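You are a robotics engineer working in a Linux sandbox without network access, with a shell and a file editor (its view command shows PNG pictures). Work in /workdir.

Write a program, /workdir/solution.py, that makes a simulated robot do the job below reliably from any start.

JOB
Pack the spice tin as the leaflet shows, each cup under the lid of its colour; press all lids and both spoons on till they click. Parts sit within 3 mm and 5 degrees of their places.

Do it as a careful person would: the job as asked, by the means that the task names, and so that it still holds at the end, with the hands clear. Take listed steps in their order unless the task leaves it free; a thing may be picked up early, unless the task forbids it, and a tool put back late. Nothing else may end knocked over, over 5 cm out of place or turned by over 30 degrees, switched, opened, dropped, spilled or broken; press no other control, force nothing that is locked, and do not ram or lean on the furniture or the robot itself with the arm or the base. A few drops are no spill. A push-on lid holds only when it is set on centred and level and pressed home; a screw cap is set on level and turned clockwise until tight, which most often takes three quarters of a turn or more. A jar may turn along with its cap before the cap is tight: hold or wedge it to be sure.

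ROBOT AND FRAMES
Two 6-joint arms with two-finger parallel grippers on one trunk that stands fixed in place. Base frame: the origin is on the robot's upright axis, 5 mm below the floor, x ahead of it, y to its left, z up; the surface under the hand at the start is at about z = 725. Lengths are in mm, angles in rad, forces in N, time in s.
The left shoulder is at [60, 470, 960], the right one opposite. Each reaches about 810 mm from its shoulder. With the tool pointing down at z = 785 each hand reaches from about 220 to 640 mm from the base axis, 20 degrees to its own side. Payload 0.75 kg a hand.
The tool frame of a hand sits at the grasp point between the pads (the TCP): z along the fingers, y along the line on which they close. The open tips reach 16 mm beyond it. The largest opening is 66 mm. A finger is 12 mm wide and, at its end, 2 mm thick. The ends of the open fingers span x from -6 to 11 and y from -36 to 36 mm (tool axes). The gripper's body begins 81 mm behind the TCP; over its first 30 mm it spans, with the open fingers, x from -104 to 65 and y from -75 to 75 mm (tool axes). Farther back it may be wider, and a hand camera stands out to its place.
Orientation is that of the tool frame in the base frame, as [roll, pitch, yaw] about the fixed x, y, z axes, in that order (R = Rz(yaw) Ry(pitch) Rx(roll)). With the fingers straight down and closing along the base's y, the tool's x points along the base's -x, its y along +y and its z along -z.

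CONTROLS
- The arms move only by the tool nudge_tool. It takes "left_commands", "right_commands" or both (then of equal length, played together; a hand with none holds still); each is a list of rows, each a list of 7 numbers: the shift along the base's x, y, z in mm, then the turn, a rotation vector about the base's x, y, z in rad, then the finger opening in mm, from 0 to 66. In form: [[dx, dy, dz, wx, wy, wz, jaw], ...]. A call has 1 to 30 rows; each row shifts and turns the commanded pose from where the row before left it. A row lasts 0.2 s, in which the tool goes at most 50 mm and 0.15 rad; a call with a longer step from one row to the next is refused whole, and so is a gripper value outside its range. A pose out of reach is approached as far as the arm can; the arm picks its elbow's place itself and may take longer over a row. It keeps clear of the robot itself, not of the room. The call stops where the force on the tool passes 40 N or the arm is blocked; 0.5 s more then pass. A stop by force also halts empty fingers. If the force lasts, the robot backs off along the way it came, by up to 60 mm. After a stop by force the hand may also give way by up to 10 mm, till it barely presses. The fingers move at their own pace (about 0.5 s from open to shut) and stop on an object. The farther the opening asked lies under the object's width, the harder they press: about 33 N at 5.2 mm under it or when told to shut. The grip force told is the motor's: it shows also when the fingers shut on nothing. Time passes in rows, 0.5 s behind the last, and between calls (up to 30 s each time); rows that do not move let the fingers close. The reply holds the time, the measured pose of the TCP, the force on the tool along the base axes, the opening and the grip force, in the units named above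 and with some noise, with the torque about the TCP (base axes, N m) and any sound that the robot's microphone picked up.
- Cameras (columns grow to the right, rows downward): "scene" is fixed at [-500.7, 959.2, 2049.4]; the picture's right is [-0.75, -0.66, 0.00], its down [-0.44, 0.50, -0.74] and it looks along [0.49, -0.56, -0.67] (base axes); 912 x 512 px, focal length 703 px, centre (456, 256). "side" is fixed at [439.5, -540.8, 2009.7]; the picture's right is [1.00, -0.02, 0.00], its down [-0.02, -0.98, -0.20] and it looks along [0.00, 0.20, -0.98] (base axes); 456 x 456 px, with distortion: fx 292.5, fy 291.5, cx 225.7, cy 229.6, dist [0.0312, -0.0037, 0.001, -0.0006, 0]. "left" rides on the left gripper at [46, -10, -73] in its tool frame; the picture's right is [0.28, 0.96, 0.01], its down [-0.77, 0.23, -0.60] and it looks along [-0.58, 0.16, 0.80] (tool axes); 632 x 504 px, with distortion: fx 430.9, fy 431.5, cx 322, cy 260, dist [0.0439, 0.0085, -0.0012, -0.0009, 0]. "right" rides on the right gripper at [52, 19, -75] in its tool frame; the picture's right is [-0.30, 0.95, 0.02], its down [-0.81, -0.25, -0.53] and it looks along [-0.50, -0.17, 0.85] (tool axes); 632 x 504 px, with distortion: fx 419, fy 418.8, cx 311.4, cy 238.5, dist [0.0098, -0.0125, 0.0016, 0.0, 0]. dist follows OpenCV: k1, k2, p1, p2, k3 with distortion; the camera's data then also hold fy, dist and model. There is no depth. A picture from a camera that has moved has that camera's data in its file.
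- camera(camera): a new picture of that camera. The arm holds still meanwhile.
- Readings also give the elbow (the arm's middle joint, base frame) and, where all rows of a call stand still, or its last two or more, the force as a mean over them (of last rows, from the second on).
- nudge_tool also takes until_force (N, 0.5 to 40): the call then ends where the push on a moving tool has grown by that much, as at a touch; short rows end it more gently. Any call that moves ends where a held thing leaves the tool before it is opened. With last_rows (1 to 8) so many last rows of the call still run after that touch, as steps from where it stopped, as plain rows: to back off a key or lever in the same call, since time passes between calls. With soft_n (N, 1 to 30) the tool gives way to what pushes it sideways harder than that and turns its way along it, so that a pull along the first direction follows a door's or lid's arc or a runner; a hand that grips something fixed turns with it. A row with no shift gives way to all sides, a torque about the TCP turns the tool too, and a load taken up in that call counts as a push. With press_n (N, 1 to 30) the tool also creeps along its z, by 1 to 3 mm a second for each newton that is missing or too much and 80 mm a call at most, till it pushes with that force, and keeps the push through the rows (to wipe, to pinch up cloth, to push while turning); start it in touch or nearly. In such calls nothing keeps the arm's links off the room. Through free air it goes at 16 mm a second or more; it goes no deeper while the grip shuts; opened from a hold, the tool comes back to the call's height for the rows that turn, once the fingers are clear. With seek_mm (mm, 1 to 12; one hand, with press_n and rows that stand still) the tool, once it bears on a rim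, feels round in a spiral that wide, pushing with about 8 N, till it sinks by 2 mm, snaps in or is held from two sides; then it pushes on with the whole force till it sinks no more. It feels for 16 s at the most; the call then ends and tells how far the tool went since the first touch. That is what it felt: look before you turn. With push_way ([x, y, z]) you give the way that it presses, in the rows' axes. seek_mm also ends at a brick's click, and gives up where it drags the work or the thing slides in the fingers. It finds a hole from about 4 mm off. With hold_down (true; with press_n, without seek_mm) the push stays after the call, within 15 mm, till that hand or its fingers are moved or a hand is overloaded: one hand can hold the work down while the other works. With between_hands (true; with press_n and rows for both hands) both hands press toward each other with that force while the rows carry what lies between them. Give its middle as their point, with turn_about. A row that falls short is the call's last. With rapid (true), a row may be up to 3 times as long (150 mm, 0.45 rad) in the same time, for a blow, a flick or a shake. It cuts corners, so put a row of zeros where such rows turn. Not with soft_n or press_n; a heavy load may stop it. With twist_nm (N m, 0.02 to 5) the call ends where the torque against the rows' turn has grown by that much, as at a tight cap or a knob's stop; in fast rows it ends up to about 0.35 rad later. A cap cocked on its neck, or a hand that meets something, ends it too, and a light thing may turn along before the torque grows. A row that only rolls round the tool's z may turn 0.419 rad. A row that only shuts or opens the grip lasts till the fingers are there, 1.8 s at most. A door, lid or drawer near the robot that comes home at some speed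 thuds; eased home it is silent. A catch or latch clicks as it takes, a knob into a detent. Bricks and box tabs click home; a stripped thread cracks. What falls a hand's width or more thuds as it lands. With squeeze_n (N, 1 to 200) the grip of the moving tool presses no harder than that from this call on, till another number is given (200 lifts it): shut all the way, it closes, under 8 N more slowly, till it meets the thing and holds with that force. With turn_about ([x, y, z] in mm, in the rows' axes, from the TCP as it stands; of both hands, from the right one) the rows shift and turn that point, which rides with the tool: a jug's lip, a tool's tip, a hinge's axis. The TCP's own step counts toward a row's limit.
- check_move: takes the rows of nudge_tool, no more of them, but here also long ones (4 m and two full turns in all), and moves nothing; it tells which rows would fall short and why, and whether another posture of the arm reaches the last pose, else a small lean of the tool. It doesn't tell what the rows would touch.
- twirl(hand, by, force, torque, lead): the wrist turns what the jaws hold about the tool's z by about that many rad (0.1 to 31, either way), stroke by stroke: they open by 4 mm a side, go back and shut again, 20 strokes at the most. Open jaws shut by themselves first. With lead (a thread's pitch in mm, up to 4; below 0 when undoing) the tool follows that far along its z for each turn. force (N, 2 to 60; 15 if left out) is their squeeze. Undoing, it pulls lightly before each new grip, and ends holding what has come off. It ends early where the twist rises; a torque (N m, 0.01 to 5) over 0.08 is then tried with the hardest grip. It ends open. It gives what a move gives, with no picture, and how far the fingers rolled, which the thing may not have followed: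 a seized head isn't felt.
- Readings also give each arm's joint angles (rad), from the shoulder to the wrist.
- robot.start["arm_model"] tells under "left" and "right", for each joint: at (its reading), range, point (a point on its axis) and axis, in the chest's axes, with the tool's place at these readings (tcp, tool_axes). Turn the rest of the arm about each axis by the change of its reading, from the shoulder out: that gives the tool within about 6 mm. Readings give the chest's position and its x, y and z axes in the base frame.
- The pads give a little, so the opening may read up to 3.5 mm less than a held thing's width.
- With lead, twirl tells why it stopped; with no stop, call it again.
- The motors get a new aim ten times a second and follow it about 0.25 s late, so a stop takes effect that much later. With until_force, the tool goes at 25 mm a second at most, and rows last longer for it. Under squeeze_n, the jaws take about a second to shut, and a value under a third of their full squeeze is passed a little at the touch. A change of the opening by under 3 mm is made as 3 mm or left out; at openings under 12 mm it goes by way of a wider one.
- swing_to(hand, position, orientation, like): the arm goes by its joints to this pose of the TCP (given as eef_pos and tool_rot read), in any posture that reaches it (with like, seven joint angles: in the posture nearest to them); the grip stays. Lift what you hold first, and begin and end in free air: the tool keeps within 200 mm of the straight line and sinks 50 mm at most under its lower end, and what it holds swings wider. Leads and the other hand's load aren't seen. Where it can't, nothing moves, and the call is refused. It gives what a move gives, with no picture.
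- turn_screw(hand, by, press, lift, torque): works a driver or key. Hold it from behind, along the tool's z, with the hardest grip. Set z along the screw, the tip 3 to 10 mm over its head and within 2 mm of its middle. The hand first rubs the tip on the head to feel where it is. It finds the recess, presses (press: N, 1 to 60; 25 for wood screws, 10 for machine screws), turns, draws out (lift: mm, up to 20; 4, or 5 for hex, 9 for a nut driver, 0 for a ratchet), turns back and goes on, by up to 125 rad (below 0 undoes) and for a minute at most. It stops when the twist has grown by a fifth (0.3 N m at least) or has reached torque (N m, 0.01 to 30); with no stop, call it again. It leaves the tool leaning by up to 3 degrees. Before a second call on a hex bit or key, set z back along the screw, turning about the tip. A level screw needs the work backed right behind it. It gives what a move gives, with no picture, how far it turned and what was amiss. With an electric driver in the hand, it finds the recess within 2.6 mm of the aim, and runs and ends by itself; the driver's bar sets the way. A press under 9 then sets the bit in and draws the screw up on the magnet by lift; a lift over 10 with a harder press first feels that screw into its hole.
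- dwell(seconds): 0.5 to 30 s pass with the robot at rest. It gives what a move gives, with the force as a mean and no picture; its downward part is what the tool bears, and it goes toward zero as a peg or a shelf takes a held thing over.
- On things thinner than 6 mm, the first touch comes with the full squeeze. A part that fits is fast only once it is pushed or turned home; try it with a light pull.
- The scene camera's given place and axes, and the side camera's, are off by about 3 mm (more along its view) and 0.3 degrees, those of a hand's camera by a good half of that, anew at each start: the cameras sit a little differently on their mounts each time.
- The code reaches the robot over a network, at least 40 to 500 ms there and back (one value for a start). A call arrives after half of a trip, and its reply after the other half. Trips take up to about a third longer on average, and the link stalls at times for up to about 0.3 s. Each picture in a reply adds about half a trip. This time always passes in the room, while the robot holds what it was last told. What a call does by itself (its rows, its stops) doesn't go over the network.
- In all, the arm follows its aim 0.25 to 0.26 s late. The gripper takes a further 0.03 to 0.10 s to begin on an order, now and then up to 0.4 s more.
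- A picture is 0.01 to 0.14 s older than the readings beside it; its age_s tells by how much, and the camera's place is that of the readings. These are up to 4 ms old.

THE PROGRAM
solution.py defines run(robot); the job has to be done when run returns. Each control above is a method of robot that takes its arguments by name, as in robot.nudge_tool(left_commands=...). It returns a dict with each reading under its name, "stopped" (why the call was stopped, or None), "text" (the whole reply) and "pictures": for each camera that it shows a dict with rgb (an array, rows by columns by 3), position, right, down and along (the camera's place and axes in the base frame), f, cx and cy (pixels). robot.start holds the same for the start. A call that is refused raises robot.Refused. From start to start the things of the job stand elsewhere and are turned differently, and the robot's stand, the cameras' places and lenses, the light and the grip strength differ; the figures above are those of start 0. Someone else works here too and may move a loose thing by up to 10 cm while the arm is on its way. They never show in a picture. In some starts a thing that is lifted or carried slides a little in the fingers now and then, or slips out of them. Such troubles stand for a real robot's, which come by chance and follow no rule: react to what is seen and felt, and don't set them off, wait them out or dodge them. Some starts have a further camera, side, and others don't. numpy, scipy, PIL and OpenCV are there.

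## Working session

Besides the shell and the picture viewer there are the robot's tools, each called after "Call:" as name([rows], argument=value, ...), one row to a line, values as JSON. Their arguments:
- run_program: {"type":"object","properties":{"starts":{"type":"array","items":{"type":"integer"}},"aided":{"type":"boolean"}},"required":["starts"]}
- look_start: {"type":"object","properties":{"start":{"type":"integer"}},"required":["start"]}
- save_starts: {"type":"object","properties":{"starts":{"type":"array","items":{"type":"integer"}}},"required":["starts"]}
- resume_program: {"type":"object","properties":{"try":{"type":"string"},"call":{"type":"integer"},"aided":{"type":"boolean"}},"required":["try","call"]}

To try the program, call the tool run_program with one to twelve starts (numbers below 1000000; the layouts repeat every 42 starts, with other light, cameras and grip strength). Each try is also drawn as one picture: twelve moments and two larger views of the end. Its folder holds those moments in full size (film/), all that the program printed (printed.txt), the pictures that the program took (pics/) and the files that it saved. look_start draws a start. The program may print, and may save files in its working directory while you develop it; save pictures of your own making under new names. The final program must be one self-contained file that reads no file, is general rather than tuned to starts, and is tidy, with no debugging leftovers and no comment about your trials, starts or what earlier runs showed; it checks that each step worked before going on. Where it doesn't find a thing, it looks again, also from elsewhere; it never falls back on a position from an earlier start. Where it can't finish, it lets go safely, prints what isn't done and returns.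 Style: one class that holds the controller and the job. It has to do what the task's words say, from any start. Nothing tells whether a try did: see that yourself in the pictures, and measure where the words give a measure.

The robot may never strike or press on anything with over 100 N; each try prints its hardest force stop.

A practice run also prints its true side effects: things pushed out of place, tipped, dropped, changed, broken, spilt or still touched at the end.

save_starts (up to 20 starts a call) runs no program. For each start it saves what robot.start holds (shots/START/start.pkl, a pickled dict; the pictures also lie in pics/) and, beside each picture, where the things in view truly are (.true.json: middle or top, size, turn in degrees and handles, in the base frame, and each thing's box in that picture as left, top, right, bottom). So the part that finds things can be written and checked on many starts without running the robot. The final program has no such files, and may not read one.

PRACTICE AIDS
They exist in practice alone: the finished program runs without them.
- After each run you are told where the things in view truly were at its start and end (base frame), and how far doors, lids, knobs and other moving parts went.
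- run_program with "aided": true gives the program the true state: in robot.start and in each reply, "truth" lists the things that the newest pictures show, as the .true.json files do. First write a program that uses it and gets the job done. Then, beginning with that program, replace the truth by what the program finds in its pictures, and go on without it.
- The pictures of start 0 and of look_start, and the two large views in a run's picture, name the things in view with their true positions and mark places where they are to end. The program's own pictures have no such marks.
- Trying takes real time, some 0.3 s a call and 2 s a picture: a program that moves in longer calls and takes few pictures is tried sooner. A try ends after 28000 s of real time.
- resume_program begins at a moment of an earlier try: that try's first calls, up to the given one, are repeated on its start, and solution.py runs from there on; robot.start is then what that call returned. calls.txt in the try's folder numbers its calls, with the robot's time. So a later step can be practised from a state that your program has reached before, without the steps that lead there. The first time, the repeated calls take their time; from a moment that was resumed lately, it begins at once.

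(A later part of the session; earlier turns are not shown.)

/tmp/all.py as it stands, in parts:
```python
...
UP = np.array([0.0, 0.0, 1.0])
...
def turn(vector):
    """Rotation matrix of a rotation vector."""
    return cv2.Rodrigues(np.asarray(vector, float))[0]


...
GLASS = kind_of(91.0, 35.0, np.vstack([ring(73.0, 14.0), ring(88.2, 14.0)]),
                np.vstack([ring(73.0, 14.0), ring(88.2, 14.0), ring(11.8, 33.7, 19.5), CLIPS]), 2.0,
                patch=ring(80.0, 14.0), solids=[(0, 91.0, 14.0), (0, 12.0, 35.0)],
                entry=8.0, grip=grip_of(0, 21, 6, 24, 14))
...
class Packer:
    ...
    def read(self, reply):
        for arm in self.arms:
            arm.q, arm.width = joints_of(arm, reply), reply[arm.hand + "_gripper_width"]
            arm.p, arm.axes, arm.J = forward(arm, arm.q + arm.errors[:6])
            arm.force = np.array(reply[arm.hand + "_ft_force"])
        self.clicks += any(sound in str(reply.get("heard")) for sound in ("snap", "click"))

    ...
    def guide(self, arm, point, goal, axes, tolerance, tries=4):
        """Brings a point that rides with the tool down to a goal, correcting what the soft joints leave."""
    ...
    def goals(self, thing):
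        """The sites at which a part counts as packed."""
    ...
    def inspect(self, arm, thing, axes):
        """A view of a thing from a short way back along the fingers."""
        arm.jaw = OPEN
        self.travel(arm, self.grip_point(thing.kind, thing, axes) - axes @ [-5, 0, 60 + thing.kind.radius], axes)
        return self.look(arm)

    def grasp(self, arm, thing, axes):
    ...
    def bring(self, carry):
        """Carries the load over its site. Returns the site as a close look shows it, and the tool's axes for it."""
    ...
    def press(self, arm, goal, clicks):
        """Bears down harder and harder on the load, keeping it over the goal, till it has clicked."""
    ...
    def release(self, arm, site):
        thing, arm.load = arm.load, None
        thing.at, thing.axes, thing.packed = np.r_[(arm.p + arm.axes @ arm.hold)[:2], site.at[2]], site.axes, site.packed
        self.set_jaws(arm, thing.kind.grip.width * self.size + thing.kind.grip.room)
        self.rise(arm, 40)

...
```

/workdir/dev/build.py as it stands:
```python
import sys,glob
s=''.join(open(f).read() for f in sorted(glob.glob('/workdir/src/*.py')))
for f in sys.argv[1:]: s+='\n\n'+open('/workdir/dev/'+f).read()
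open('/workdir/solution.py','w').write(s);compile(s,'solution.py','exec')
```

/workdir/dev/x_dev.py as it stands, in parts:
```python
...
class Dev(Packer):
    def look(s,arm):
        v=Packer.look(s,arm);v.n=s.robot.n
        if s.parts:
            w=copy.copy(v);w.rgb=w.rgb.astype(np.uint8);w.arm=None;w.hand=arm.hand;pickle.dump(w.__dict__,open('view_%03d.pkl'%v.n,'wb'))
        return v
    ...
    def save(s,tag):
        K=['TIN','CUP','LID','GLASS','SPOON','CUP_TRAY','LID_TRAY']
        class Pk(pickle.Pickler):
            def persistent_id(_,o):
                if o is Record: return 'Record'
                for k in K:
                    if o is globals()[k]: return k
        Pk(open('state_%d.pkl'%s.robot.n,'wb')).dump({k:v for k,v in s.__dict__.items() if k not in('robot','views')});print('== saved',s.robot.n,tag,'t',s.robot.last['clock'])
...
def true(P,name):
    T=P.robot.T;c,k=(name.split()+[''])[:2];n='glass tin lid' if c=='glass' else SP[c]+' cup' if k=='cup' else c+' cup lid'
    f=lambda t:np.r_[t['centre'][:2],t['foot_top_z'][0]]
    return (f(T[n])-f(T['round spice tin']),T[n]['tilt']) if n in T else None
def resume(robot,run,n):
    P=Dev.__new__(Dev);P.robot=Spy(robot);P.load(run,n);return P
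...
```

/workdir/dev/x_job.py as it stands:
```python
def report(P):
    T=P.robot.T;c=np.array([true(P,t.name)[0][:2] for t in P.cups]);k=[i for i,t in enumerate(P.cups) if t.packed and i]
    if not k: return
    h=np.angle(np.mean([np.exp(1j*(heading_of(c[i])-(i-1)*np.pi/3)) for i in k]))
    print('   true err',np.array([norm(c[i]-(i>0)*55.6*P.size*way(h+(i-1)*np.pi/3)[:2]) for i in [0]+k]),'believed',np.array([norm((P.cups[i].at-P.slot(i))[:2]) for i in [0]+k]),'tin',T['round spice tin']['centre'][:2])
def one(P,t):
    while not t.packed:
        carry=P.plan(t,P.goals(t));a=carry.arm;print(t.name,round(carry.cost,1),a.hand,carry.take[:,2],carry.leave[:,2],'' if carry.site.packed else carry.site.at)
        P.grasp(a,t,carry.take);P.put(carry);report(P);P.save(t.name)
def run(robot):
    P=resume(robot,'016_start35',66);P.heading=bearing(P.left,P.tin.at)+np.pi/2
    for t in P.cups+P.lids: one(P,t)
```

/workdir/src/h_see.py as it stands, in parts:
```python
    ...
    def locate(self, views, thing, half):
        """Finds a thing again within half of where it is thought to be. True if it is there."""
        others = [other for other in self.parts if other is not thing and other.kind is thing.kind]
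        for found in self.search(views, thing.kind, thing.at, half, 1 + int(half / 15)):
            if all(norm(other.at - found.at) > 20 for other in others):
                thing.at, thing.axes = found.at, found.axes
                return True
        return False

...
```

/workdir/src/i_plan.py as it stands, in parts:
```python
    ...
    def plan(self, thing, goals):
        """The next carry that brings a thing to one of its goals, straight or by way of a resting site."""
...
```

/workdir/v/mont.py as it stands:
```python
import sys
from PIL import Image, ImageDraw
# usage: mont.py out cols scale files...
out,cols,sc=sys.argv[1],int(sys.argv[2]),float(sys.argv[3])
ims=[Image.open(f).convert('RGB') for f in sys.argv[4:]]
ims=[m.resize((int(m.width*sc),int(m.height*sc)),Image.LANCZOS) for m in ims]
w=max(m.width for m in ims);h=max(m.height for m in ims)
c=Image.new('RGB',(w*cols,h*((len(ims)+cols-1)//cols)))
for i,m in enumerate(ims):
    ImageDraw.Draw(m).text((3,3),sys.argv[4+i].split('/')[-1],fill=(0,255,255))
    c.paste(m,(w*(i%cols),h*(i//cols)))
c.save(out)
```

View /workdir/runs/025_start35/film.png

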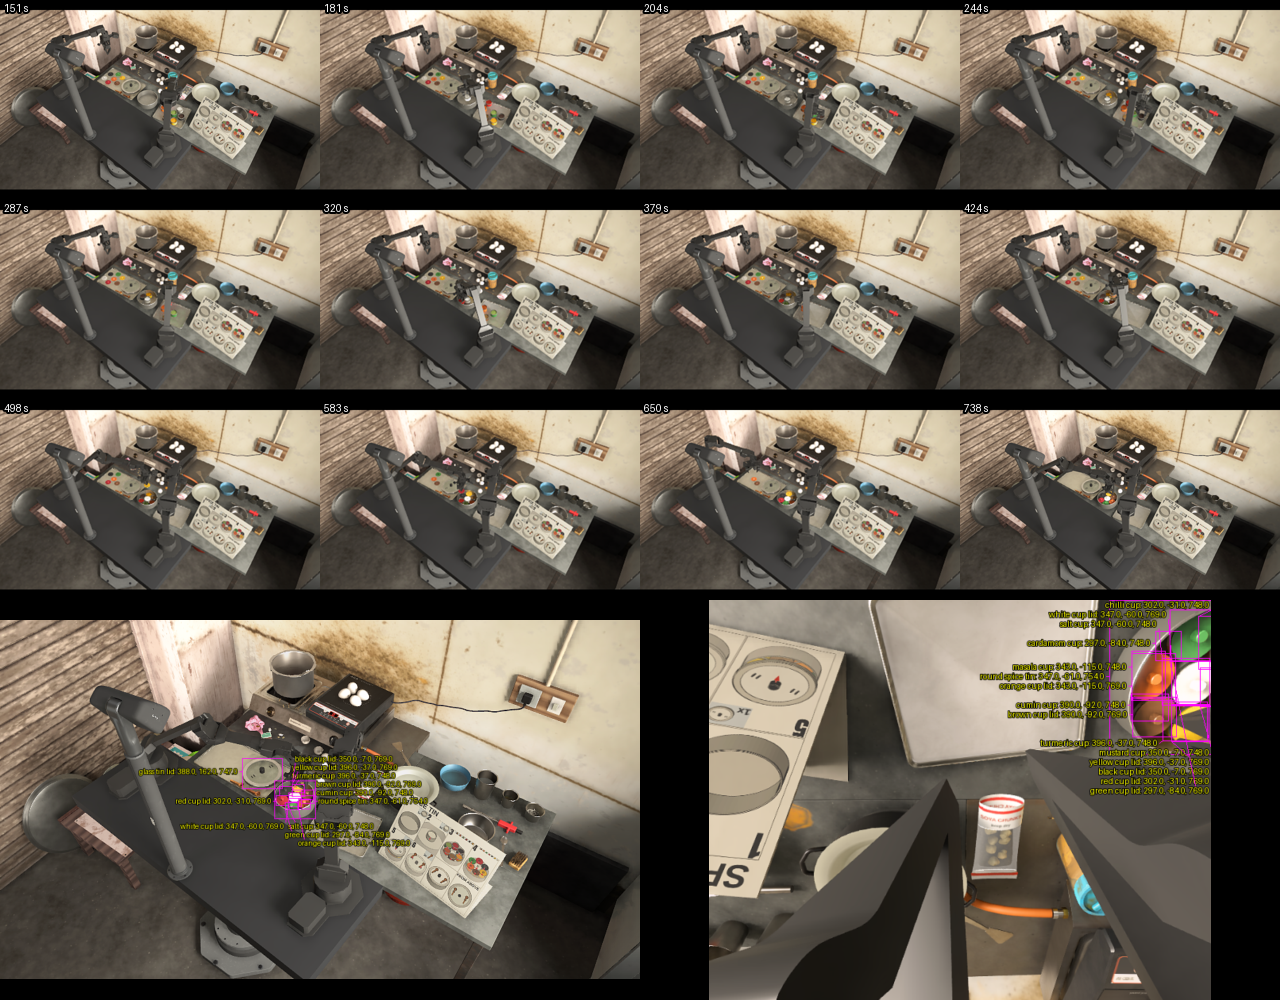

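```bash
cd /workdir && awk '$1>=243 && $1<=331' runs/025_start35/trace.txt | cut -c1-150; head -5 runs/025_start35/calls.txt; tail -3 runs/025_start35/calls.txt | cut -c1-200
```

```text
243 437.1 r goal [395.3 -89.9 811.8] miss [-0.2 -2.  -4.2] [-3.5  1.6 -4.2] F [-1.8 -1.4 -8.7] w 24.6 spare [ -2.3 -13.   -1.8   3.5   9.1  -8.9]
244 441.5 r goal [ 330.1 -339.5 1085. ] miss [ 1.7  2.7 -2.6] [ 3.8 -3.8 -1.1] F [12.3  6.5  6.9] w 24.6 spare [-5.1 -5.  -3.7  1.6 13.9 -5.8]
245 446.1 l goal [309.5 450.6 823.5] miss [-0.5  0.7 -0.8] [ 6.2 -2.4  0.4] F [2.3 0.  6.4] w 66.1 spare [-1.9  0.6 -4.1  6.8  7.8 -6.6]
247 448.1 l goal [309.9 430.8 777.1] miss [0.8 0.  0.7] [0.2 1.1 1.1] F [1.8 1.1 6.2] w 26.9 spare [ -1.3   1.3   0.    8.5  -1.4 -11.1]
248 449.8 l goal [309.9 430.8 769.1] miss [ 0.5 -0.9 -0.4] [-3.9 -0.8  0. ] F [2.7 1.4 7.1] w 26.9 spare [-1.9 -1.5  1.1 -2.6 -0.3 -0.7]
    248 GUIDE [ 0.5 -1.  -0.4] tol 1.5 calls 1
249 451.8 l goal [309.9 430.9 756.2] miss [ 0.4 -0.3 -0.1] [ 6.3 -1.7  0.1] F [3.3 0.7 6.1] w 26.9 spare [ -8.1  -0.7   1.4  10.2   4.1 -18.1]
    249 GUIDE [ 0.5 -0.2 -0.1] tol 1.0 calls 1
251 455.4 l goal [309.7 430.6 811. ] miss [-0.3  1.6 -1.5] [5.7 3.  5.8] F [ -0.6   0.1 -11. ] w 11.2 spare [ -6.1  -5.3  -0.6  13.8   6.3 -19.2]
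    252 HOLD white lid w 11.2 [-0.2 -0.3  0.4] [ -1.1 -20.2   0.2]
253 460.8 l goal [387.9  -9.1 832. ] miss [-0.3 -0.5 -0.7] [ 1.1  5.4 -1.1] F [ 0.3 -0.1  3.8] w 11.2 spare [ 0.2 -5.   7.5 -1.9 -6.4  2.8]
    254 HOLD white lid w 11.2 [ 0.2 -0.2 -0.7] [-5.6  2.4  1. ]
    254 SEE [344.1 -55.8 725.6] head 27.4 ['white cup', 'black cup', 'green cup', 'orange cup'] [0.8 0.7 0.5 0.6 0.8 0.5 0.5]
255 463.0 l goal [345.9 -56.2 823.3] miss [-0.5 -0.4  0.5] [-2.3 -0.2  4.1] F [-11.7  21.7   0.4] w 11.2 spare [-0.9 -1.1  0.9 -1.8 -1.8 -3.4]
256 464.8 l goal [346.  -56.1 805.2] miss [ 0.5 -2.5  1. ] [-3.4 -2.8 -2.5] F [ 2.1 -4.1  5.7] w 11.2 spare [-2.4 -7.2 16.1 -1.  -6.2 -2.7]
257 466.0 l goal [345.9 -56.  805.2] miss [ 0.7  0.9 -0.7] [ 2.8  0.5 -1.4] F [ 13.6 -24.9  -5.1] w 11.2 spare [-0.8 -8.1 14.9 -0.5 -7.6  0.2]
    257 GUIDE [ 0.7  1.  -0.7] tol 2.0 calls 2
258 467.4 l goal [345.9 -56.1 796.2] miss [-0.8  2.1 -2.6] [ 9.   3.4 -1.8] F [-6.3 12.6  3.2] w 11.2 spare [ -0.6  -9.7  10.8   0.6 -10.8   1.8]
259 468.6 l goal [346.  -56.4 794.2] miss [ 0.1 -0.3  1.2] [-0.3 -0.2  2.1] F [-11.8  22.6   2.2] w 11.2 spare [ -0.9  -8.6  12.9   1.1 -13.6  -0.7]
    259 GUIDE [ 0.1 -0.3 -0.8] tol 0.6 calls 2
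260 470.1 l goal [346.  -56.3 788.2] miss [ 1.1 -1.9  3.5] [-8.5 -5.  -0.2] F [ 2.5 -2.3  5.8] w 11.2 spare [ -0.9  -4.6  16.2   1.4 -10.2  -0.7]
    260 GUIDE [ 1.2 -2.1  3.4] tol 3 calls 1
    260 PRESS0 [ 1.2 -2.1  4.4] F [3.2 1.1 5.8]
    261 PRESS [ 0.7 -1.5  2.3] F [17.5  0.1  9.1] 11.2 None
    262 PRESS [ 0.6 -1.4  2.2] F [4.2 0.4 9. ] 11.2 None
    263 PRESS [-1.2  1.3 -0.6] F [14.6  0.7 12. ] 10.9 snap
    264 PRESS [-0.9  1.1 -0.7] F [8.6 0.5 6.2] 10.9 None
265 475.3 l goal [344.9 -54.9 789.5] miss [-0.8  1.5 -2.5] [3.7 2.4 0.5] F [ 3.6 -4.3 -8.1] w 11.2 spare [-1.  -4.2  6.2  2.1 -3.4 -1.8]
266 476.5 l goal [345.2 -56.6 786.5] miss [-0.4 -0.8  0. ] [ 0.2 -2.3  0.3] F [-11.8  20.7   2.5] w 11.2 spare [-3.  -5.6  8.7  4.9 -3.9 -5.1]
267 477.5 l goal [345.2 -56.6 786. ] miss [-0.2 -0.8  0.8] [-0.2 -0.2  0.1] F [  6.2 -13.3  -7.2] w 11.2 spare [-4.1 -6.8 13.9  5.2 -7.5 -6.3]
268 478.5 l goal [345.2 -56.6 786.3] miss [-0.4 -0.4  0.6] [1.5 0.9 0.2] F [ 0.6 -3.2 -6.3] w 11.2 spare [ -5.   -8.3  18.9   5.3 -13.   -7.5]
    268 GUIDE [-0.4 -0.4 -0.6] tol 0.6 calls 3
270 481.5 l goal [344.9 -57.1 826.3] miss [ 0.4  2.  -1. ] [6.8 3.7 1.7] F [-0.2 -0.3 -8.3] w 27.2 spare [-2.8 -5.1  8.   5.4 -7.6 -5.5]
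271 485.2 l goal [396.  312.9 823.6] miss [ 0.8 -0.4  1.1] [-5.5 -1.9 -1.7] F [ 1.6 -1.4  5.3] w 66.1 spare [ 2.4  2.   1.1 -6.3  0.3  8. ]
273 487.2 l goal [413.6 302.2 777.5] miss [-2.4 -0.8 -1.4] [ 5.7  6.4 -4.4] F [-3.9  3.3  5.4] w 26.9 spare [-3.6 -1.7 -0.4  0.  -4.1  1. ]
274 488.7 l goal [413.7 302.1 769.5] miss [ 0.3  0.3 -0.4] [-1.8 -0.5  6. ] F [-9.7  2.6  5.7] w 26.9 spare [-2.1 -2.6 -1.  -1.6 -0.9 -2.3]
    274 GUIDE [ 0.3  0.3 -0.4] tol 1.5 calls 1
275 490.5 l goal [413.7 302.2 756.6] miss [-0.2  0.2  0. ] [ 2.9  2.6 -0.6] F [-8.6  4.4  6. ] w 26.9 spare [-2.6 -2.8  0.9  2.3 -5.7 -5.5]
    275 GUIDE [-0.2  0.3  0. ] tol 1.0 calls 1
277 493.9 l goal [414.3 301.8 811.9] miss [-0.   0.6  1.3] [ 4.6 -0.1  1.2] F [-1.4  1.5 -9. ] w 11.2 spare [ -3.6   1.8   1.6   8.7  -6.2 -13.8]
    278 HOLD yellow lid w 11.2 [-0.4 -0.5  0.1] [ -5.3 -18.5   0.9]
279 497.6 l goal [432.3  18.7 832.8] miss [-1.6 -1.7 -0.1] [ -2.2   2.7 -10.7] F [-1.7  2.6  4.5] w 11.2 spare [-2.9 -1.8  3.  -1.1 -1.9  1. ]
    280 HOLD yellow lid w 11.2 [0.  0.1 0.1] [-4.3  3.4  0.7]
    280 SEE [344.5 -56.3 725.7] head 27.4 ['white lid', 'yellow cup', 'brown cup'] [0.7 0.9 0.5 0.5 0.9 0.5 0.3]
281 499.8 l goal [390.3 -33.2 824.9] miss [ 1.   0.3 -2. ] [ 3.1 -0.4  3.9] F [-14.6  21.8   0.1] w 11.2 spare [-1.  -7.4  7.1  1.7 -2.9 -3.2]
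282 501.6 l goal [391.7 -32.5 805.9] miss [ 0.4 -1.5  2.1] [-4.6 -3.2 -1.4] F [ 2.3 -3.3  5.9] w 11.2 spare [-1.7 -6.  11.9  1.7 -3.  -2.5]
283 502.8 l goal [391.6 -32.4 805.9] miss [-0.3  0.  -0.2] [ 5.8  1.8 -0.3] F [ 16.3 -24.4  -5.1] w 11.2 spare [ -2.8 -10.6  20.5   3.8 -13.4  -4. ]
    283 GUIDE [-0.4  0.2 -0.2] tol 2.0 calls 2
284 504.4 l goal [393.1 -31.8 796.9] miss [-0.8  0.7  0.1] [-4.3 -3.2 -3.7] F [ 2.1 -3.8  4.9] w 11.2 spare [-3.1  0.1  0.1  3.3  2.9 -0.1]
285 505.4 l goal [393.  -31.6 796.5] miss [-0.4  0.  -1.3] [4.8 4.3 0.5] F [-14.9  20.3   1.5] w 11.2 spare [-3.5 -6.4  9.1  2.6 -6.  -0.9]
    285 GUIDE [-0.6  0.2 -1.7] tol 0.6 calls 2
286 506.8 l goal [393.1 -31.8 789. ] miss [0.5 0.  0.6] [3.5 1.9 0.7] F [-10.2  14.1   3. ] w 11.2 spare [ -2.8 -10.2  19.7   3.1 -16.3  -1.3]
    286 GUIDE [0.5 0.1 0.6] tol 3 calls 1
    286 PRESS0 [0.5 0.1 1.6] F [-17.4  -0.7   3. ]
    287 PRESS [ 1.3 -1.2  0.4] F [16.7  0.4  9.2] 11.2 None
    288 PRESS [ 0.8 -0.4  0.7] F [-11.5  -1.2   6.5] 11.2 None
    289 PRESS [ 0.9 -0.6  0.3] F [20.9  0.6 11.9] 11.2 None
    290 PRESS [ 0.9 -0.5  0.2] F [ 5.7 -0.3 12.4] 11.2 None
    291 PRESS [ 0.7 -0.5 -0.9] F [ 2.1  1.2 14.5] 11.2 None
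    292 PRESS [ 0.2  0.5 -3.4] F [10.6  0.4 14.2] 11.2 None
    293 PRESS [-0.3  1.4 -4.2] F [22.5 -1.5 17. ] 11.2 snap
    294 PRESS [-0.2  1.6 -3.7] F [-14.4  -0.6   5.9] 11.2 None
295 516.0 l goal [392.9 -30.  787.3] miss [ 0.1  0.3 -1.7] [-1.   4.6  0.9] F [ 2.7 -4.9 -8.3] w 11.2 spare [ -0.5 -11.   16.9  -2.1 -13.3   1.6]
296 517.2 l goal [393.8 -32.3 785. ] miss [-1.1  1.3 -0.3] [-2.4 -1.9 -1. ] F [-13.1  20.2   3.1] w 11.2 spare [-0.8 -0.1 -6.9 -2.2  2.1  2.6]
297 518.2 l goal [393.8 -32.2 784.2] miss [-0.  -0.6  0.4] [ 1.3  1.6 -0.6] F [-14.3  21.    1.1] w 11.2 spare [-1.2 -3.8  2.6 -2.8 -5.2  2.8]
    297 GUIDE [-0.1 -0.6 -0.7] tol 0.6 calls 2
299 521.4 l goal [393.9 -32.9 825.4] miss [ 0.4 -0.4  0.5] [ 2.8 -4.2  8.8] F [-0.6  0.4 -7.1] w 27.2 spare [ -3.1  -6.5  13.9   4.5 -12.3 -10. ]
300 525.5 l goal [376.7 426.1 825.1] miss [ 0.4 -0.6  2.3] [-3.4 -2.1 -5.5] F [ 1.5 -0.9  6.5] w 66.1 spare [ 0.1  6.1  1.7 -0.3 -6.   1.3]
302 527.6 l goal [384.6 423.6 775.8] miss [-0.8 -0.3 -1.1] [ 0.3  1.7 -2.3] F [ 1.2 -0.1  6.2] w 26.9 spare [-1.1  0.8 -0.1 -0.2 -0.9  2.3]
303 529.0 l goal [384.6 423.6 767.8] miss [-0.1  0.4 -0.9] [ 4.2  2.6 -2.8] F [-9.3  1.6  6. ] w 26.9 spare [-2.2 -2.8  1.6  6.7 -2.2 -1.9]
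    303 GUIDE [-0.1  0.5 -0.9] tol 1.5 calls 1
304 530.6 l goal [384.6 423.5 755. ] miss [0.3 0.2 0.1] [-0.6 -1.1  0.1] F [-6.7  1.9  5.5] w 26.9 spare [-1.3 -2.3  1.8  6.  -1.  -0.4]
    304 GUIDE [0.3 0.2 0.1] tol 1.0 calls 1
306 534.0 l goal [384.9 423.6 810. ] miss [-1.4 -2.  -0.9] [-0.6  6.9 -7.4] F [-0.7  0.4 -8.9] w 11.2 spare [-7.2 -4.6  2.1  3.4 -4.6 -5.8]
    307 HOLD black lid w 11.2 [-0.5 -0.4 -0.5] [ 0.3 -4.5  0. ]
308 538.7 l goal [399.1  35.6 831.8] miss [ 0.1 -2.1 -0.7] [-0.3  2.6 -4.8] F [ 2.4 -2.6  5.1] w 11.2 spare [-1.8 -9.4 15.4  1.1 -7.6 -1.2]
    309 HOLD black lid w 11.2 [ 0.2 -0.1 -0.1] [ 7.3 -7.7  0. ]
    309 SEE [344.6 -55.6 726.1] head 27.2 ['white lid', 'black cup'] [0.6 0.4 0.1 0.7 0.7 0.5 0.5]
310 540.9 l goal [349.   -7.6 823.6] miss [ 0.   0.6 -0.5] [1.3 0.5 2.2] F [-10.1  17.6   0.1] w 11.2 spare [-0.6 -7.5  9.8  1.3 -6.3 -2.6]
311 542.7 l goal [349.1  -6.  804.5] miss [-0.6 -1.3  1.5] [-4.  -1.9 -2.8] F [ 2.8 -4.1  5.3] w 11.2 spare [-2.5 -4.3  9.2  0.8 -3.6 -1.5]
312 543.7 l goal [349.1  -5.9 804.5] miss [-0.5 -0.4  0.1] [ 3.2 -0.7 -0.4] F [ 13.5 -22.2  -5.2] w 11.2 spare [-4.5 -6.5 13.6  3.2 -8.4 -3.8]
    312 GUIDE [-0.5 -0.3  0.1] tol 2.0 calls 2
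313 545.3 l goal [349.1  -4.3 795.5] miss [ 0.8  1.1 -0.8] [1.4 1.3 0.4] F [ 0.1 -1.3  4.7] w 11.2 spare [-2.1 -6.6 10.5  2.8 -7.  -1.7]
314 546.3 l goal [349.1  -4.4 794.2] miss [ 0.6  1.6 -0.3] [1.7 1.  0.1] F [-5.   7.7  3.4] w 11.2 spare [ 0.3 -4.2  4.5  2.9 -5.5  0.6]
315 547.3 l goal [349.2  -4.4 793.5] miss [ 0.4 -0.7 -0.3] [-3.  -1.4  2. ] F [-11.   18.6   1.9] w 11.2 spare [ 0.4 -5.   5.4  2.5 -2.3 -1.2]
316 548.3 l goal [349.1  -4.3 793.5] miss [-0.3 -1.2 -0.1] [0.1 1.3 1.2] F [  7.5 -11.9  -5.7] w 11.2 spare [-0.7 -9.7 14.2  1.3 -7.2 -3.2]
317 549.3 l goal [349.2  -4.3 793.5] miss [-0.3 -1.2  0. ] [-0.2  0.1 -0.4] F [ 10.3 -17.3  -7.1] w 11.2 spare [ -2.2 -13.2  21.3   1.1 -10.7  -4.1]
318 550.5 l goal [349.2  -4.3 793.5] miss [-0.1  0.6  0.7] [-0.4 -0.4 -0.8] F [ 14.7 -22.4  -5.5] w 11.2 spare [-1.8 -9.1 15.6  1.2 -8.9 -2.9]
    318 GUIDE [-0.1  0.6 -1.3] tol 0.6 calls 6
319 551.9 l goal [349.2  -4.3 787.6] miss [0.  0.8 0.1] [-3.3 -3.8 -0.8] F [-11.6  17.5   5.5] w 11.2 spare [-1.6 -1.6  1.9  2.9  2.8 -2.6]
    319 GUIDE [0.1 0.7 0.1] tol 3 calls 1
    319 PRESS0 [0.1 0.7 1.1] F [-21.   -0.8   5.5]
    320 PRESS [0.5 0.2 0.9] F [-11.1   0.1   6.9] 11.2 None
    321 PRESS [0.5 0.2 0.8] F [-11.5  -0.2   9.5] 11.2 None
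    322 PRESS [0.6 0.1 0.6] F [-19.   -0.1  10.4] 11.2 None
    323 PRESS [0.6 0.1 0.3] F [-17.1   0.4  13.5] 11.2 None
    324 PRESS [ 0.7  0.2 -0.6] F [-14.8   0.   14.6] 11.2 None
    325 PRESS [ 0.2  0.3 -2.7] F [-12.4   0.1  15.7] 11.2 None
    326 PRESS [ 0.4  0.8 -4. ] F [-0.   0.4 18.7] 11.2 snap
    327 PRESS [ 0.9 -0.1 -3.5] F [-2.6 -0.   6.3] 11.2 None
328 561.1 l goal [350.1  -4.5 786. ] miss [-0.5  0.6 -1.2] [1.  3.1 1.4] F [ 11.4 -17.7  -7.6] w 11.2 spare [-1.1 -6.   8.2  0.6 -1.6 -2.8]
329 562.1 l goal [349.2  -4.3 784. ] miss [-0.4 -0.   0.8] [ 1.6 -0.8  0.2] F [-3.6  8.4  4.2] w 11.2 spare [-2.3 -4.7  8.6  2.2 -4.2 -4.7]
    329 GUIDE [-0.3  0.   0.8] tol 0.6 calls 1
331 565.3 l goal [348.4  -4.6 824.9] miss [ 0.7  0.4 -2.2] [ 4.8 -0.5 -1. ] F [ 1.9 -2.  -8.1] w 27.2 spare [ -2.9 -10.2  12.4   5.6  -5.1  -5.7]
1 2.9 s nudge_tool
2 3.7 s swing_to
3 5.5 s nudge_tool
4 6.3 s swing_to
5 9.3 s nudge_tool
444 734.4 s nudge_tool
445 735.6 s nudge_tool
446 737.6 s nudge_tool
```

```bash
cd /workdir && python - <<'E'
import re
s=open('src/h_see.py').read()
s=s.replace("""                thing.at, thing.axes = found.at, found.axes
                return True""","""                flip = thing.kind is GLASS and found.axes[:, 0] @ thing.axes[:, 0] < 0
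                thing.at, thing.axes = found.at, found.axes @ turn(UP * np.pi * flip)
                return True""")
open('src/h_see.py','w').write(s)
s=open('dev/x_job.py').read()
s=s[:s.index('def run(')]
open('dev/x_job.py','w').write(s)
E
cat > dev/x_glass.py <<'E'
def run(robot):
    P=resume(robot,'025_start35',446);t=P.glass
    carry=P.plan(t,P.goals(t));a=carry.arm
    P.grasp(a,t,carry.take);P.save('grasped')
    try:
        site,axes=P.bring(carry);P.save('brought');print(site.at,axes[:,2],true(P,'glass lid'))
        P.look(a)
        P.guide(a,a.hold,site.at+UP*15,axes,0.6,7);P.look(a);P.save('over');print(true(P,'glass lid'))
        c=P.clicks
        for z in (11,8,6,4,2,0,-2,-4):
            r=P.guide(a,a.hold,site.at+UP*z,axes,0.1,1);print(z,r,a.force)
            if r[2]>2.5: break
        P.look(a);print(true(P,'glass lid'))
        try: P.press(a,site.at,c)
        except Trouble as e: print(e)
        P.look(a);print(true(P,'glass lid'),a.p+a.axes@a.hold-P.tin.at,P.size,P.robot.T['glass tin lid'],P.robot.T['round spice tin'])
        P.save('pressed')
        site.at=a.p+a.axes@a.hold
        P.release(a,site);P.inspect(a,t,carry.leave);P.save('done');print(P.robot.T['glass tin lid'])
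    except Trouble as e: print(e)
E
python dev/build.py x_dev.py x_job.py x_glass.py
```

```text
(no output)
```

Call:
resume_program(try="025_start35", call=446, aided=true)

```text
start 35: the program ran to its end; ended at 784 s after 38 calls; force stops 0; side effects: none; picture: runs/026_start35/film.png
truly, at the start (base frame, mm): round spice tin middle [346.0, -61.0, 754.0], turned 167.0 degrees; salt cup middle [428.0, -335.0, 748.0], turned 54.0 degrees; turmeric cup middle [303.0, -365.0, 748.0], turned 18.0 degrees; mustard cup middle [374.0, -386.0, 748.0], turned 109.0 degrees; chilli cup middle [429.0, -222.0, 748.0], turned 92.0 degrees; cardamom cup middle [366.0, -318.0, 748.0], turned 86.0 degrees; masala cup middle [360.0, -224.0, 748.0], turned 10.0 degrees; cumin cup middle [293.0, -292.0, 748.0], turned 163.0 degrees; white cup lid middle [315.0, 426.0, 739.0], turned -94.0 degrees; yellow cup lid middle [417.0, 298.0, 739.0], turned 69.0 degrees; black cup lid middle [387.0, 419.0, 739.0], turned 107.0 degrees; red cup lid middle [299.0, 361.0, 739.0], turned 74.0 degrees; green cup lid middle [429.0, 362.0, 739.0], turned 80.0 degrees; orange cup lid middle [359.0, 348.0, 739.0], turned -54.0 degrees; brown cup lid middle [339.0, 288.0, 739.0], turned 155.0 degrees; glass tin lid middle [388.0, 162.0, 747.0], turned -13.0 degrees
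truly, at the end (base frame, mm): round spice tin middle [348.0, -61.0, 754.0], turned 167.0 degrees; salt cup middle [348.0, -60.0, 748.0], turned 96.0 degrees; turmeric cup middle [397.0, -38.0, 748.0], turned 17.0 degrees; mustard cup middle [351.0, -8.0, 748.0], turned -176.0 degrees; chilli cup middle [303.0, -31.0, 748.0], turned 47.0 degrees; cardamom cup middle [298.0, -85.0, 748.0], turned 104.0 degrees; masala cup middle [344.0, -116.0, 748.0], turned 40.0 degrees; cumin cup middle [390.0, -93.0, 748.0], turned 107.0 degrees; white cup lid middle [348.0, -60.0, 769.0], turned -71.0 degrees; yellow cup lid middle [397.0, -38.0, 769.0], turned 41.0 degrees; black cup lid middle [351.0, -8.0, 769.0], turned 64.0 degrees; red cup lid middle [303.0, -31.0, 769.0], turned 45.0 degrees; green cup lid middle [298.0, -85.0, 769.0], turned 27.0 degrees; orange cup lid middle [344.0, -116.0, 769.0], turned -162.0 degrees; brown cup lid middle [390.0, -93.0, 769.0], turned 67.0 degrees; glass tin lid middle [348.0, -61.0, 790.0], turned 27.0 degrees
== saved 452 grasped t 748.9
== saved 460 brought t 761.6
[345.  -56.1 774.6] [ 0.1 -0.1 -1. ] (array([-1., -1., 67.]), 0)
== saved 463 over t 763.0
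(array([ 0., -1., 64.]), 0)
11 [-0.4  0.2 -1.4] [-2.2  3.9  2.5]
8 [ 0.8 -0.7 -0.3] [-13.7  23.1  -1.5]
6 [ 0.2  0.6 -0.2] [ 13.9 -25.7  -6.2]
4 [-0.9 -0.5  0.2] [-12.3  23.4   0.1]
2 [-1.   0.5 -1.2] [-5.6 10.1  0.9]
0 [-0.1  0.6  0.7] [-13.4  22.6  -0.6]
-2 [ 0.1 -0.5  2.1] [-13.7  26.2   2.2]
-4 [ 0.5 -0.7  2.7] [-3.4  5.8  8.7]
(array([ 1., -1., 48.]), 0)
  ! 478 {'heard': 'snap'}
(array([ 0.,  0., 47.]), 0) [ 0.2 -0.3 46.3] 0.9779851981064562 {'name': 'glass tin lid', 'centre': [348.0, -61.0, 790.0], 'size': [177.0, 177.0, 34.0], 'yaw': 27.0, 'tilt': 0, 'foot_top_z': [773.0, 807.0]} {'name': 'round spice tin', 'centre': [348.0, -61.0, 754.0], 'size': [168.0, 168.0, 56.0], 'yaw': 167.0, 'tilt': 0, 'foot_top_z': [726.0, 782.0]}
== saved 480 pressed t 778.9
== saved 484 done t 783.6
{'name': 'glass tin lid', 'centre': [348.0, -61.0, 790.0], 'size': [177.0, 177.0, 34.0], 'yaw': 27.0, 'tilt': 0, 'foot_top_z': [773.0, 807.0]}
```

```bash
cd /workdir && cut -c1-150 runs/026_start35/trace.txt; ls runs/026_start35; python v/mont.py v/a.png 3 0.85 $(ls runs/026_start35/fit_4{48,53,54,55,56,57}_[12].jpg 2>/dev/null)
```

```text
447 740.6 l goal [383.4 197.7 896.4] miss [-0.8 -1.9  1.6] [-1.7 -2.   3. ] F [12.  -8.5 -1.5] w 66.1 spare [-5.9  2.7  1.6  3.  -2.  -8.9]
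449 744.4 l goal [384.1 166.1 792.7] miss [1.1 1.  0.7] [ 2.5  0.  -1.1] F [1.9 0.2 5.5] w 37.0 spare [-2.1  1.5  4.1  6.1 -5.6 -7.6]
450 745.8 l goal [384.1 166.1 784.7] miss [ 0.3 -0.5 -1.3] [-1.8  0.5 -3.9] F [ 2.  -1.7  4.1] w 37.0 spare [-1.5 -2.9  6.1  2.  -3.1  0.1]
    450 GUIDE [ 0.3 -0.5 -1.3] tol 1.5 calls 1
451 747.7 l goal [384.1 166.1 766. ] miss [-0.4 -0.9  0.6] [-0.7 -3.  -1.5] F [ 3.2 -1.7  5.6] w 37.0 spare [-4.2 -0.5  5.   3.8 -0.4 -2.2]
    451 GUIDE [-0.3 -0.9  0.6] tol 1.0 calls 1
453 751.1 l goal [383.6 165.2 821.6] miss [-1.6  2.  -4.5] [7.5 4.1 2.2] F [  0.8   0.1 -10.9] w 22.1 spare [-4.4 -6.6 -3.1  5.8  6.  -3.7]
    454 HOLD glass lid w 22.1 [-0.5 -0.4 -0.5] [  3.2 -12.2  -5. ]
455 755.5 l goal [274.8 -46.5 856.5] miss [-0.9 -1.6 -0.6] [ 6.2  2.4 -0.4] F [ 1.4 -1.9  3.6] w 22.1 spare [ -3.3 -10.6  16.3   1.1 -12.9  -1.4]
    456 HOLD glass lid w 22.1 [-0.   0.1  0.1] [ 1.3 -1.5  1.2]
    456 SEE [345.  -56.1 725.7] head 26.4 ['tin', 'white lid', 'yellow lid', 'black lid', 'red lid', 'orange lid'] [1.3 1.  0.6 1.  0.8 1.1 1. ]
457 757.8 l goal [346.4 -57.6 848.6] miss [ 0.2 -0.5 -2.5] [ 2.  -1.3  2.2] F [-13.8  24.2  -1.1] w 22.1 spare [ -3.  -11.9   9.4   3.7  -6.8  -4.4]
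458 759.6 l goal [346.4 -57.6 833.8] miss [0.7 0.1 1.3] [-7.1 -2.3 -3.9] F [ 1.7 -2.7  3.9] w 22.1 spare [-1.2 -4.  -2.3  1.6  5.1  1.3]
459 760.6 l goal [346.3 -57.4 833.8] miss [0.4 0.4 2.9] [4.8 2.8 0.8] F [-0.8  0.8 -5.7] w 22.1 spare [ -0.2  -5.   10.2   1.  -11.9   2.4]
460 761.6 l goal [346.4 -57.6 833.8] miss [-1.  -0.6 -3. ] [ 1.2 -0.3 -0.2] F [-5.8 12.3  0.1] w 22.1 spare [-2.6 -9.7  9.5  2.3 -7.3 -0.2]
    460 GUIDE [-1.  -0.6 -3. ] tol 2.0 calls 3
462 763.0 l goal [346.4 -57.6 826.9] miss [ 0.  -0.4  0.6] [-2.8 -0.6 -0.8] F [ 1.6 -4.   3.7] w 22.1 spare [-2.5 -8.1  8.2  1.4 -4.5  0.7]
    462 GUIDE [ 0.  -0.5  0.6] tol 0.6 calls 1
464 764.4 l goal [346.3 -57.5 822.9] miss [-0.3  0.1 -1.4] [ 2.6  1.6 -1.5] F [-2.2  3.9  2.5] w 22.1 spare [ -2.7 -11.2   9.7   0.9  -6.    2.2]
    464 GUIDE [-0.4  0.2 -1.4] tol 0.1 calls 1
465 765.4 l goal [346.4 -57.6 819.9] miss [ 0.9 -0.8 -0.4] [1.9 1.2 1.1] F [-13.7  23.1  -1.5] w 22.1 spare [ -2.  -19.   24.4   0.6 -14.9   2.3]
    465 GUIDE [ 0.8 -0.7 -0.3] tol 0.1 calls 1
466 766.4 l goal [346.4 -57.7 817.9] miss [ 0.3  0.6 -0.2] [0.7 0.5 8.2] F [ 13.9 -25.7  -6.2] w 22.1 spare [ -1.6 -18.4  21.9   1.8 -14.6  -5.8]
    466 GUIDE [ 0.2  0.6 -0.2] tol 0.1 calls 1
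467 767.4 l goal [346.5 -57.7 815.9] miss [-1.1 -0.4  0.2] [-3.3 -4.6 -0.5] F [-12.3  23.4   0.1] w 22.1 spare [ -4.4 -12.1  10.1   5.2  -4.   -9.5]
    467 GUIDE [-0.9 -0.5  0.2] tol 0.1 calls 1
468 768.4 l goal [346.3 -57.6 813.9] miss [-0.9  0.6 -1.2] [-1.1  3.9 -2.1] F [-5.6 10.1  0.9] w 22.1 spare [-3.7 -9.8  1.9  0.5  1.4 -5.8]
    468 GUIDE [-1.   0.5 -1.2] tol 0.1 calls 1
469 769.4 l goal [346.4 -57.5 811.9] miss [-0.   0.5  0.7] [3.2 2.3 1.1] F [-13.4  22.6  -0.6] w 22.1 spare [ -3.2 -10.    5.7  -0.1  -6.   -5.8]
    469 GUIDE [-0.1  0.6  0.7] tol 0.1 calls 1
470 770.4 l goal [346.5 -57.6 809.9] miss [ 0.2 -0.5  2.1] [0.1 0.1 0. ] F [-13.7  26.2   2.2] w 22.1 spare [ -3.4  -9.7  12.8  -0.4 -13.2  -5.6]
    470 GUIDE [ 0.1 -0.5  2.1] tol 0.1 calls 1
471 771.6 l goal [346.5 -57.6 807.9] miss [ 0.4 -0.5  2.7] [-5.6 -3.5 -1.1] F [-3.4  5.8  8.7] w 22.1 spare [-3.3 -2.9  7.7  0.  -8.  -4.8]
    471 GUIDE [ 0.5 -0.7  2.7] tol 0.1 calls 1
    472 PRESS0 [ 0.5 -0.7 -1.3] F [-6.7 -0.2  8.7]
    473 PRESS [ 0.6 -0.9 -1.5] F [15.   0.5 12.8] 22.1 None
    474 PRESS [ 0.4 -0.7 -1.4] F [-12.1  -0.4  11.6] 22.1 None
    475 PRESS [ 0.5 -0.8 -1.6] F [ 1.6  0.  14.9] 22.1 None
    476 PRESS [ 0.7 -0.8 -1.7] F [-2.6 -0.5 16. ] 22.1 None
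    477 PRESS [ 0.6 -0.4 -1.7] F [16.4 -0.8 19.3] 22.1 None
  ! 478 {'heard': 'snap'}
    478 PRESS [ 0.2 -0.5 -3. ] F [14.4 -1.5 19.9] 22.1 snap
    479 PRESS [ 0.2 -0.3 -2.6] F [-5.3 -0.6  9.6] 22.1 None
482 782.2 l goal [348.1 -57.7 847.1] miss [0.3 0.8 1.4] [ 2.2 -1.8  1.1] F [-0.6  0.5 -7. ] w 37.2 spare [-0.6 -5.  11.   3.  -8.6 -2.4]
483 783.6 l goal [324.8 -33.2 940.1] miss [ 1.2 -1.1 -0.5] [-3.4  0.1 -6.4] F [ 12.3 -22.6  -0.2] w 66.1 spare [ 1.5 -6.1 10.5 -0.2 -3.2  6.5]
calls.txt
film
film.png
fit_448_1.jpg
fit_454_1.jpg
fit_456_1.jpg
fit_456_2.jpg
fit_456_3.jpg
fit_456_4.jpg
fit_456_5.jpg
fit_456_6.jpg
fit_456_7.jpg
fit_456_8.jpg
fit_456_9.jpg
pics
printed.txt
solution.py
state_452.pkl
state_460.pkl
state_463.pkl
state_480.pkl
state_484.pkl
trace.txt
view_448.pkl
view_454.pkl
view_456.pkl
view_461.pkl
view_463.pkl
view_472.pkl
view_480.pkl
view_484.pkl
```

View /workdir/v/a.png

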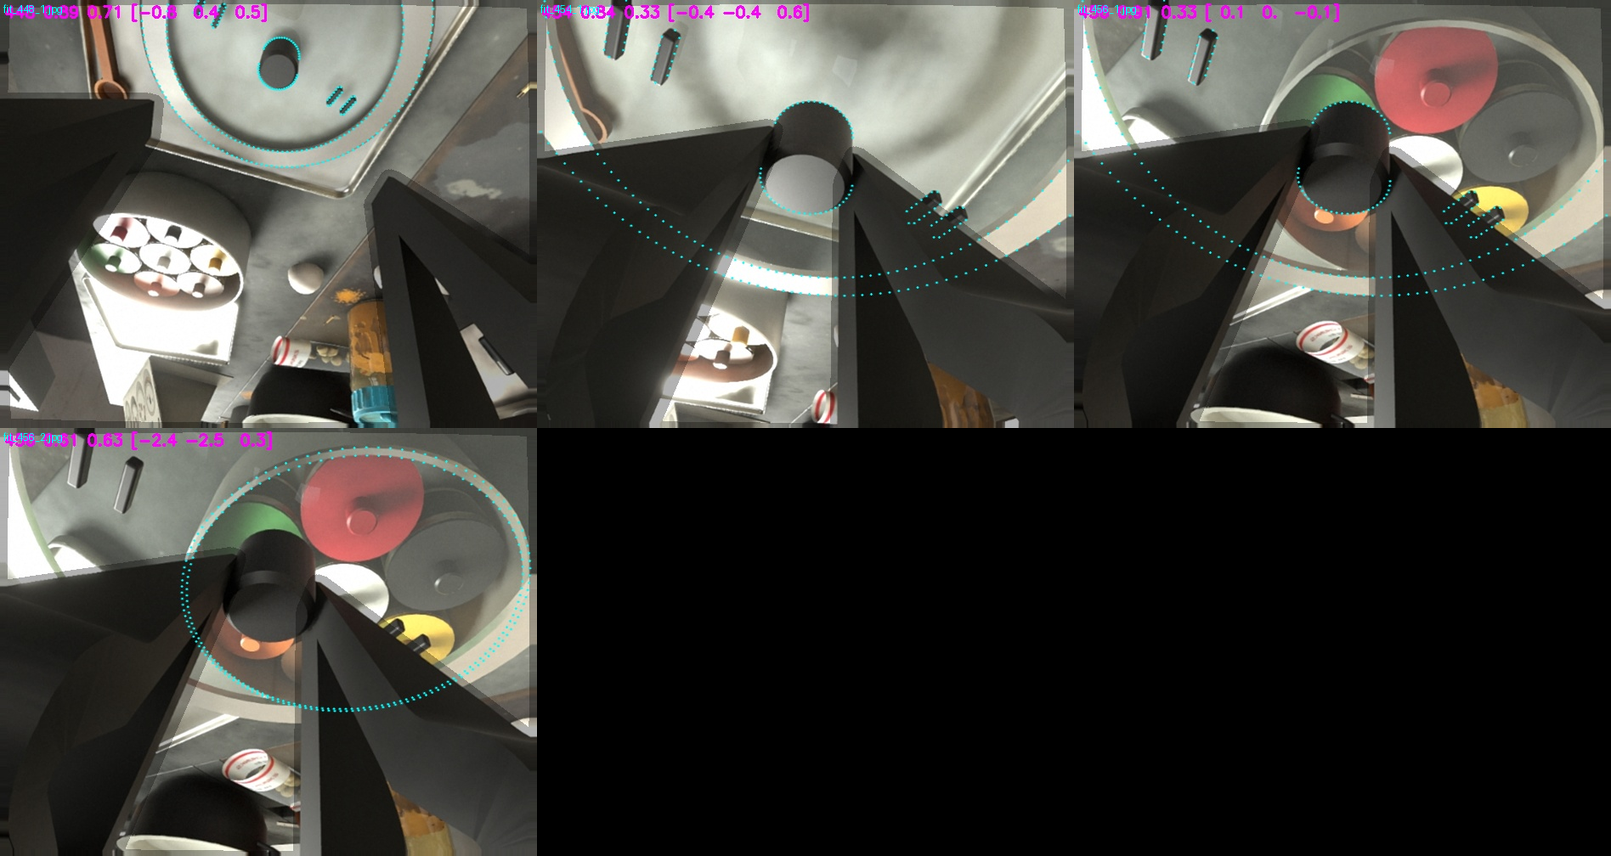

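```bash
cd /workdir && ls v/*.png | head -50; ls runs/026_start35/pics | tail -5; grep -l -i leaf dev/*.py
```

```text
v/a.png
v/b.png
521_left.png
529_left.json
529_left.png
533_left.json
533_left.png
```

```bash
cd /workdir && ls runs/016_start35/pics | head -80 | tr '\n' ' '; python v/mont.py v/a.png 5 0.5 $(ls runs/016_start35/pics/*right.png | head -15)
```

```text
000_left.json 000_left.png 000_right.json 000_right.png 000_scene.json 000_scene.png 000_side.json 000_side.png 007_right.json 007_right.png 010_right.json 010_right.png 012_right.json 012_right.png 015_right.json 015_right.png 017_right.json 017_right.png 020_right.json 020_right.png 022_right.json 022_right.png 026_left.json 026_left.png 029_left.json 029_left.png 031_left.json 031_left.png 034_left.json 034_left.png 036_left.json 036_left.png 039_left.json 039_left.png 041_left.json 041_left.png 044_left.json 044_left.png 046_left.json 046_left.png 049_left.json 049_left.png 052_left.json 052_left.png 055_left.json 055_left.png 057_left.json 057_left.png 060_left.json 060_left.png 062_left.json 062_left.png 066_right.json 066_right.png 069_right.json 069_right.png 071_right.json 071_right.png 074_right.json 074_right.png 076_right.json 076_right.png 079_right.json 079_right.png 081_right.json 081_right.png 083_right.json 083_right.png 086_right.json 086_right.png 094_right.json 094_right.png 107_right.json 107_right.png 109_right.json 109_right.png 117_right.json 117_right.png 133_right.json 133_right.png 
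```

View /workdir/v/a.png

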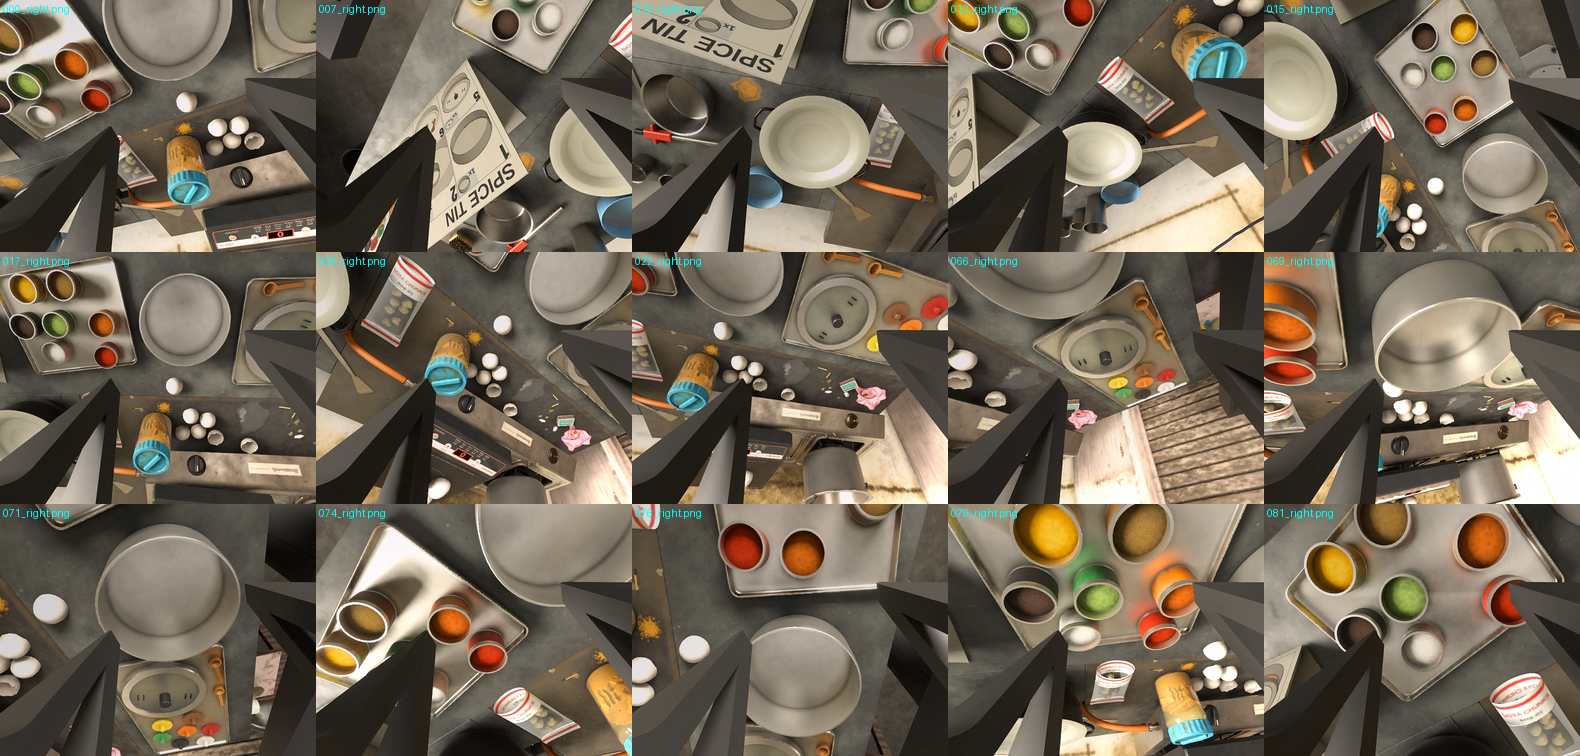

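```bash
cd /workdir; ls runs; for r in 004_start0 005_start0 006_start0; do ls runs/$r/pics/*right.png | wc -l; done; python v/mont.py v/a.png 6 0.4 $(ls runs/004_start0/pics/*right.png runs/005_start0/pics/*right.png | head -24)
```

```text
003_start4
004_start0
005_start0
006_start0
006_start12
006_start5
007_start0
009_start0
010_start0
011_start0
012_start0
012_start12
012_start9
013_start0
014_start11
014_start2
014_start24
014_start27
014_start30
014_start9
015_start11
016_start35
017_start35
018_start35
019_start35
020_start35
021_start0
021_start2
021_start35
022_start35
023_start35
024_start35
025_start35
026_start35
5
1
91
```

View /workdir/v/a.png

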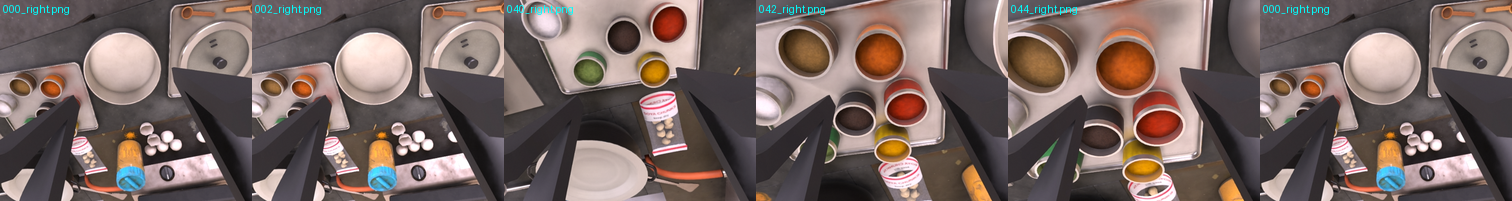

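```bash
cd /workdir && python v/mont.py v/a.png 10 0.25 $(ls runs/006_start0/pics/*right.png | head -40); for r in 006_start12 006_start5 007_start0 009_start0 010_start0 011_start0 012_start0 013_start0; do echo $r $(ls runs/$r/pics/*right.png | wc -l); done
```

```text
006_start12 91
006_start5 91
007_start0 1
009_start0 9
010_start0 1
011_start0 1
012_start0 1
013_start0 1
```

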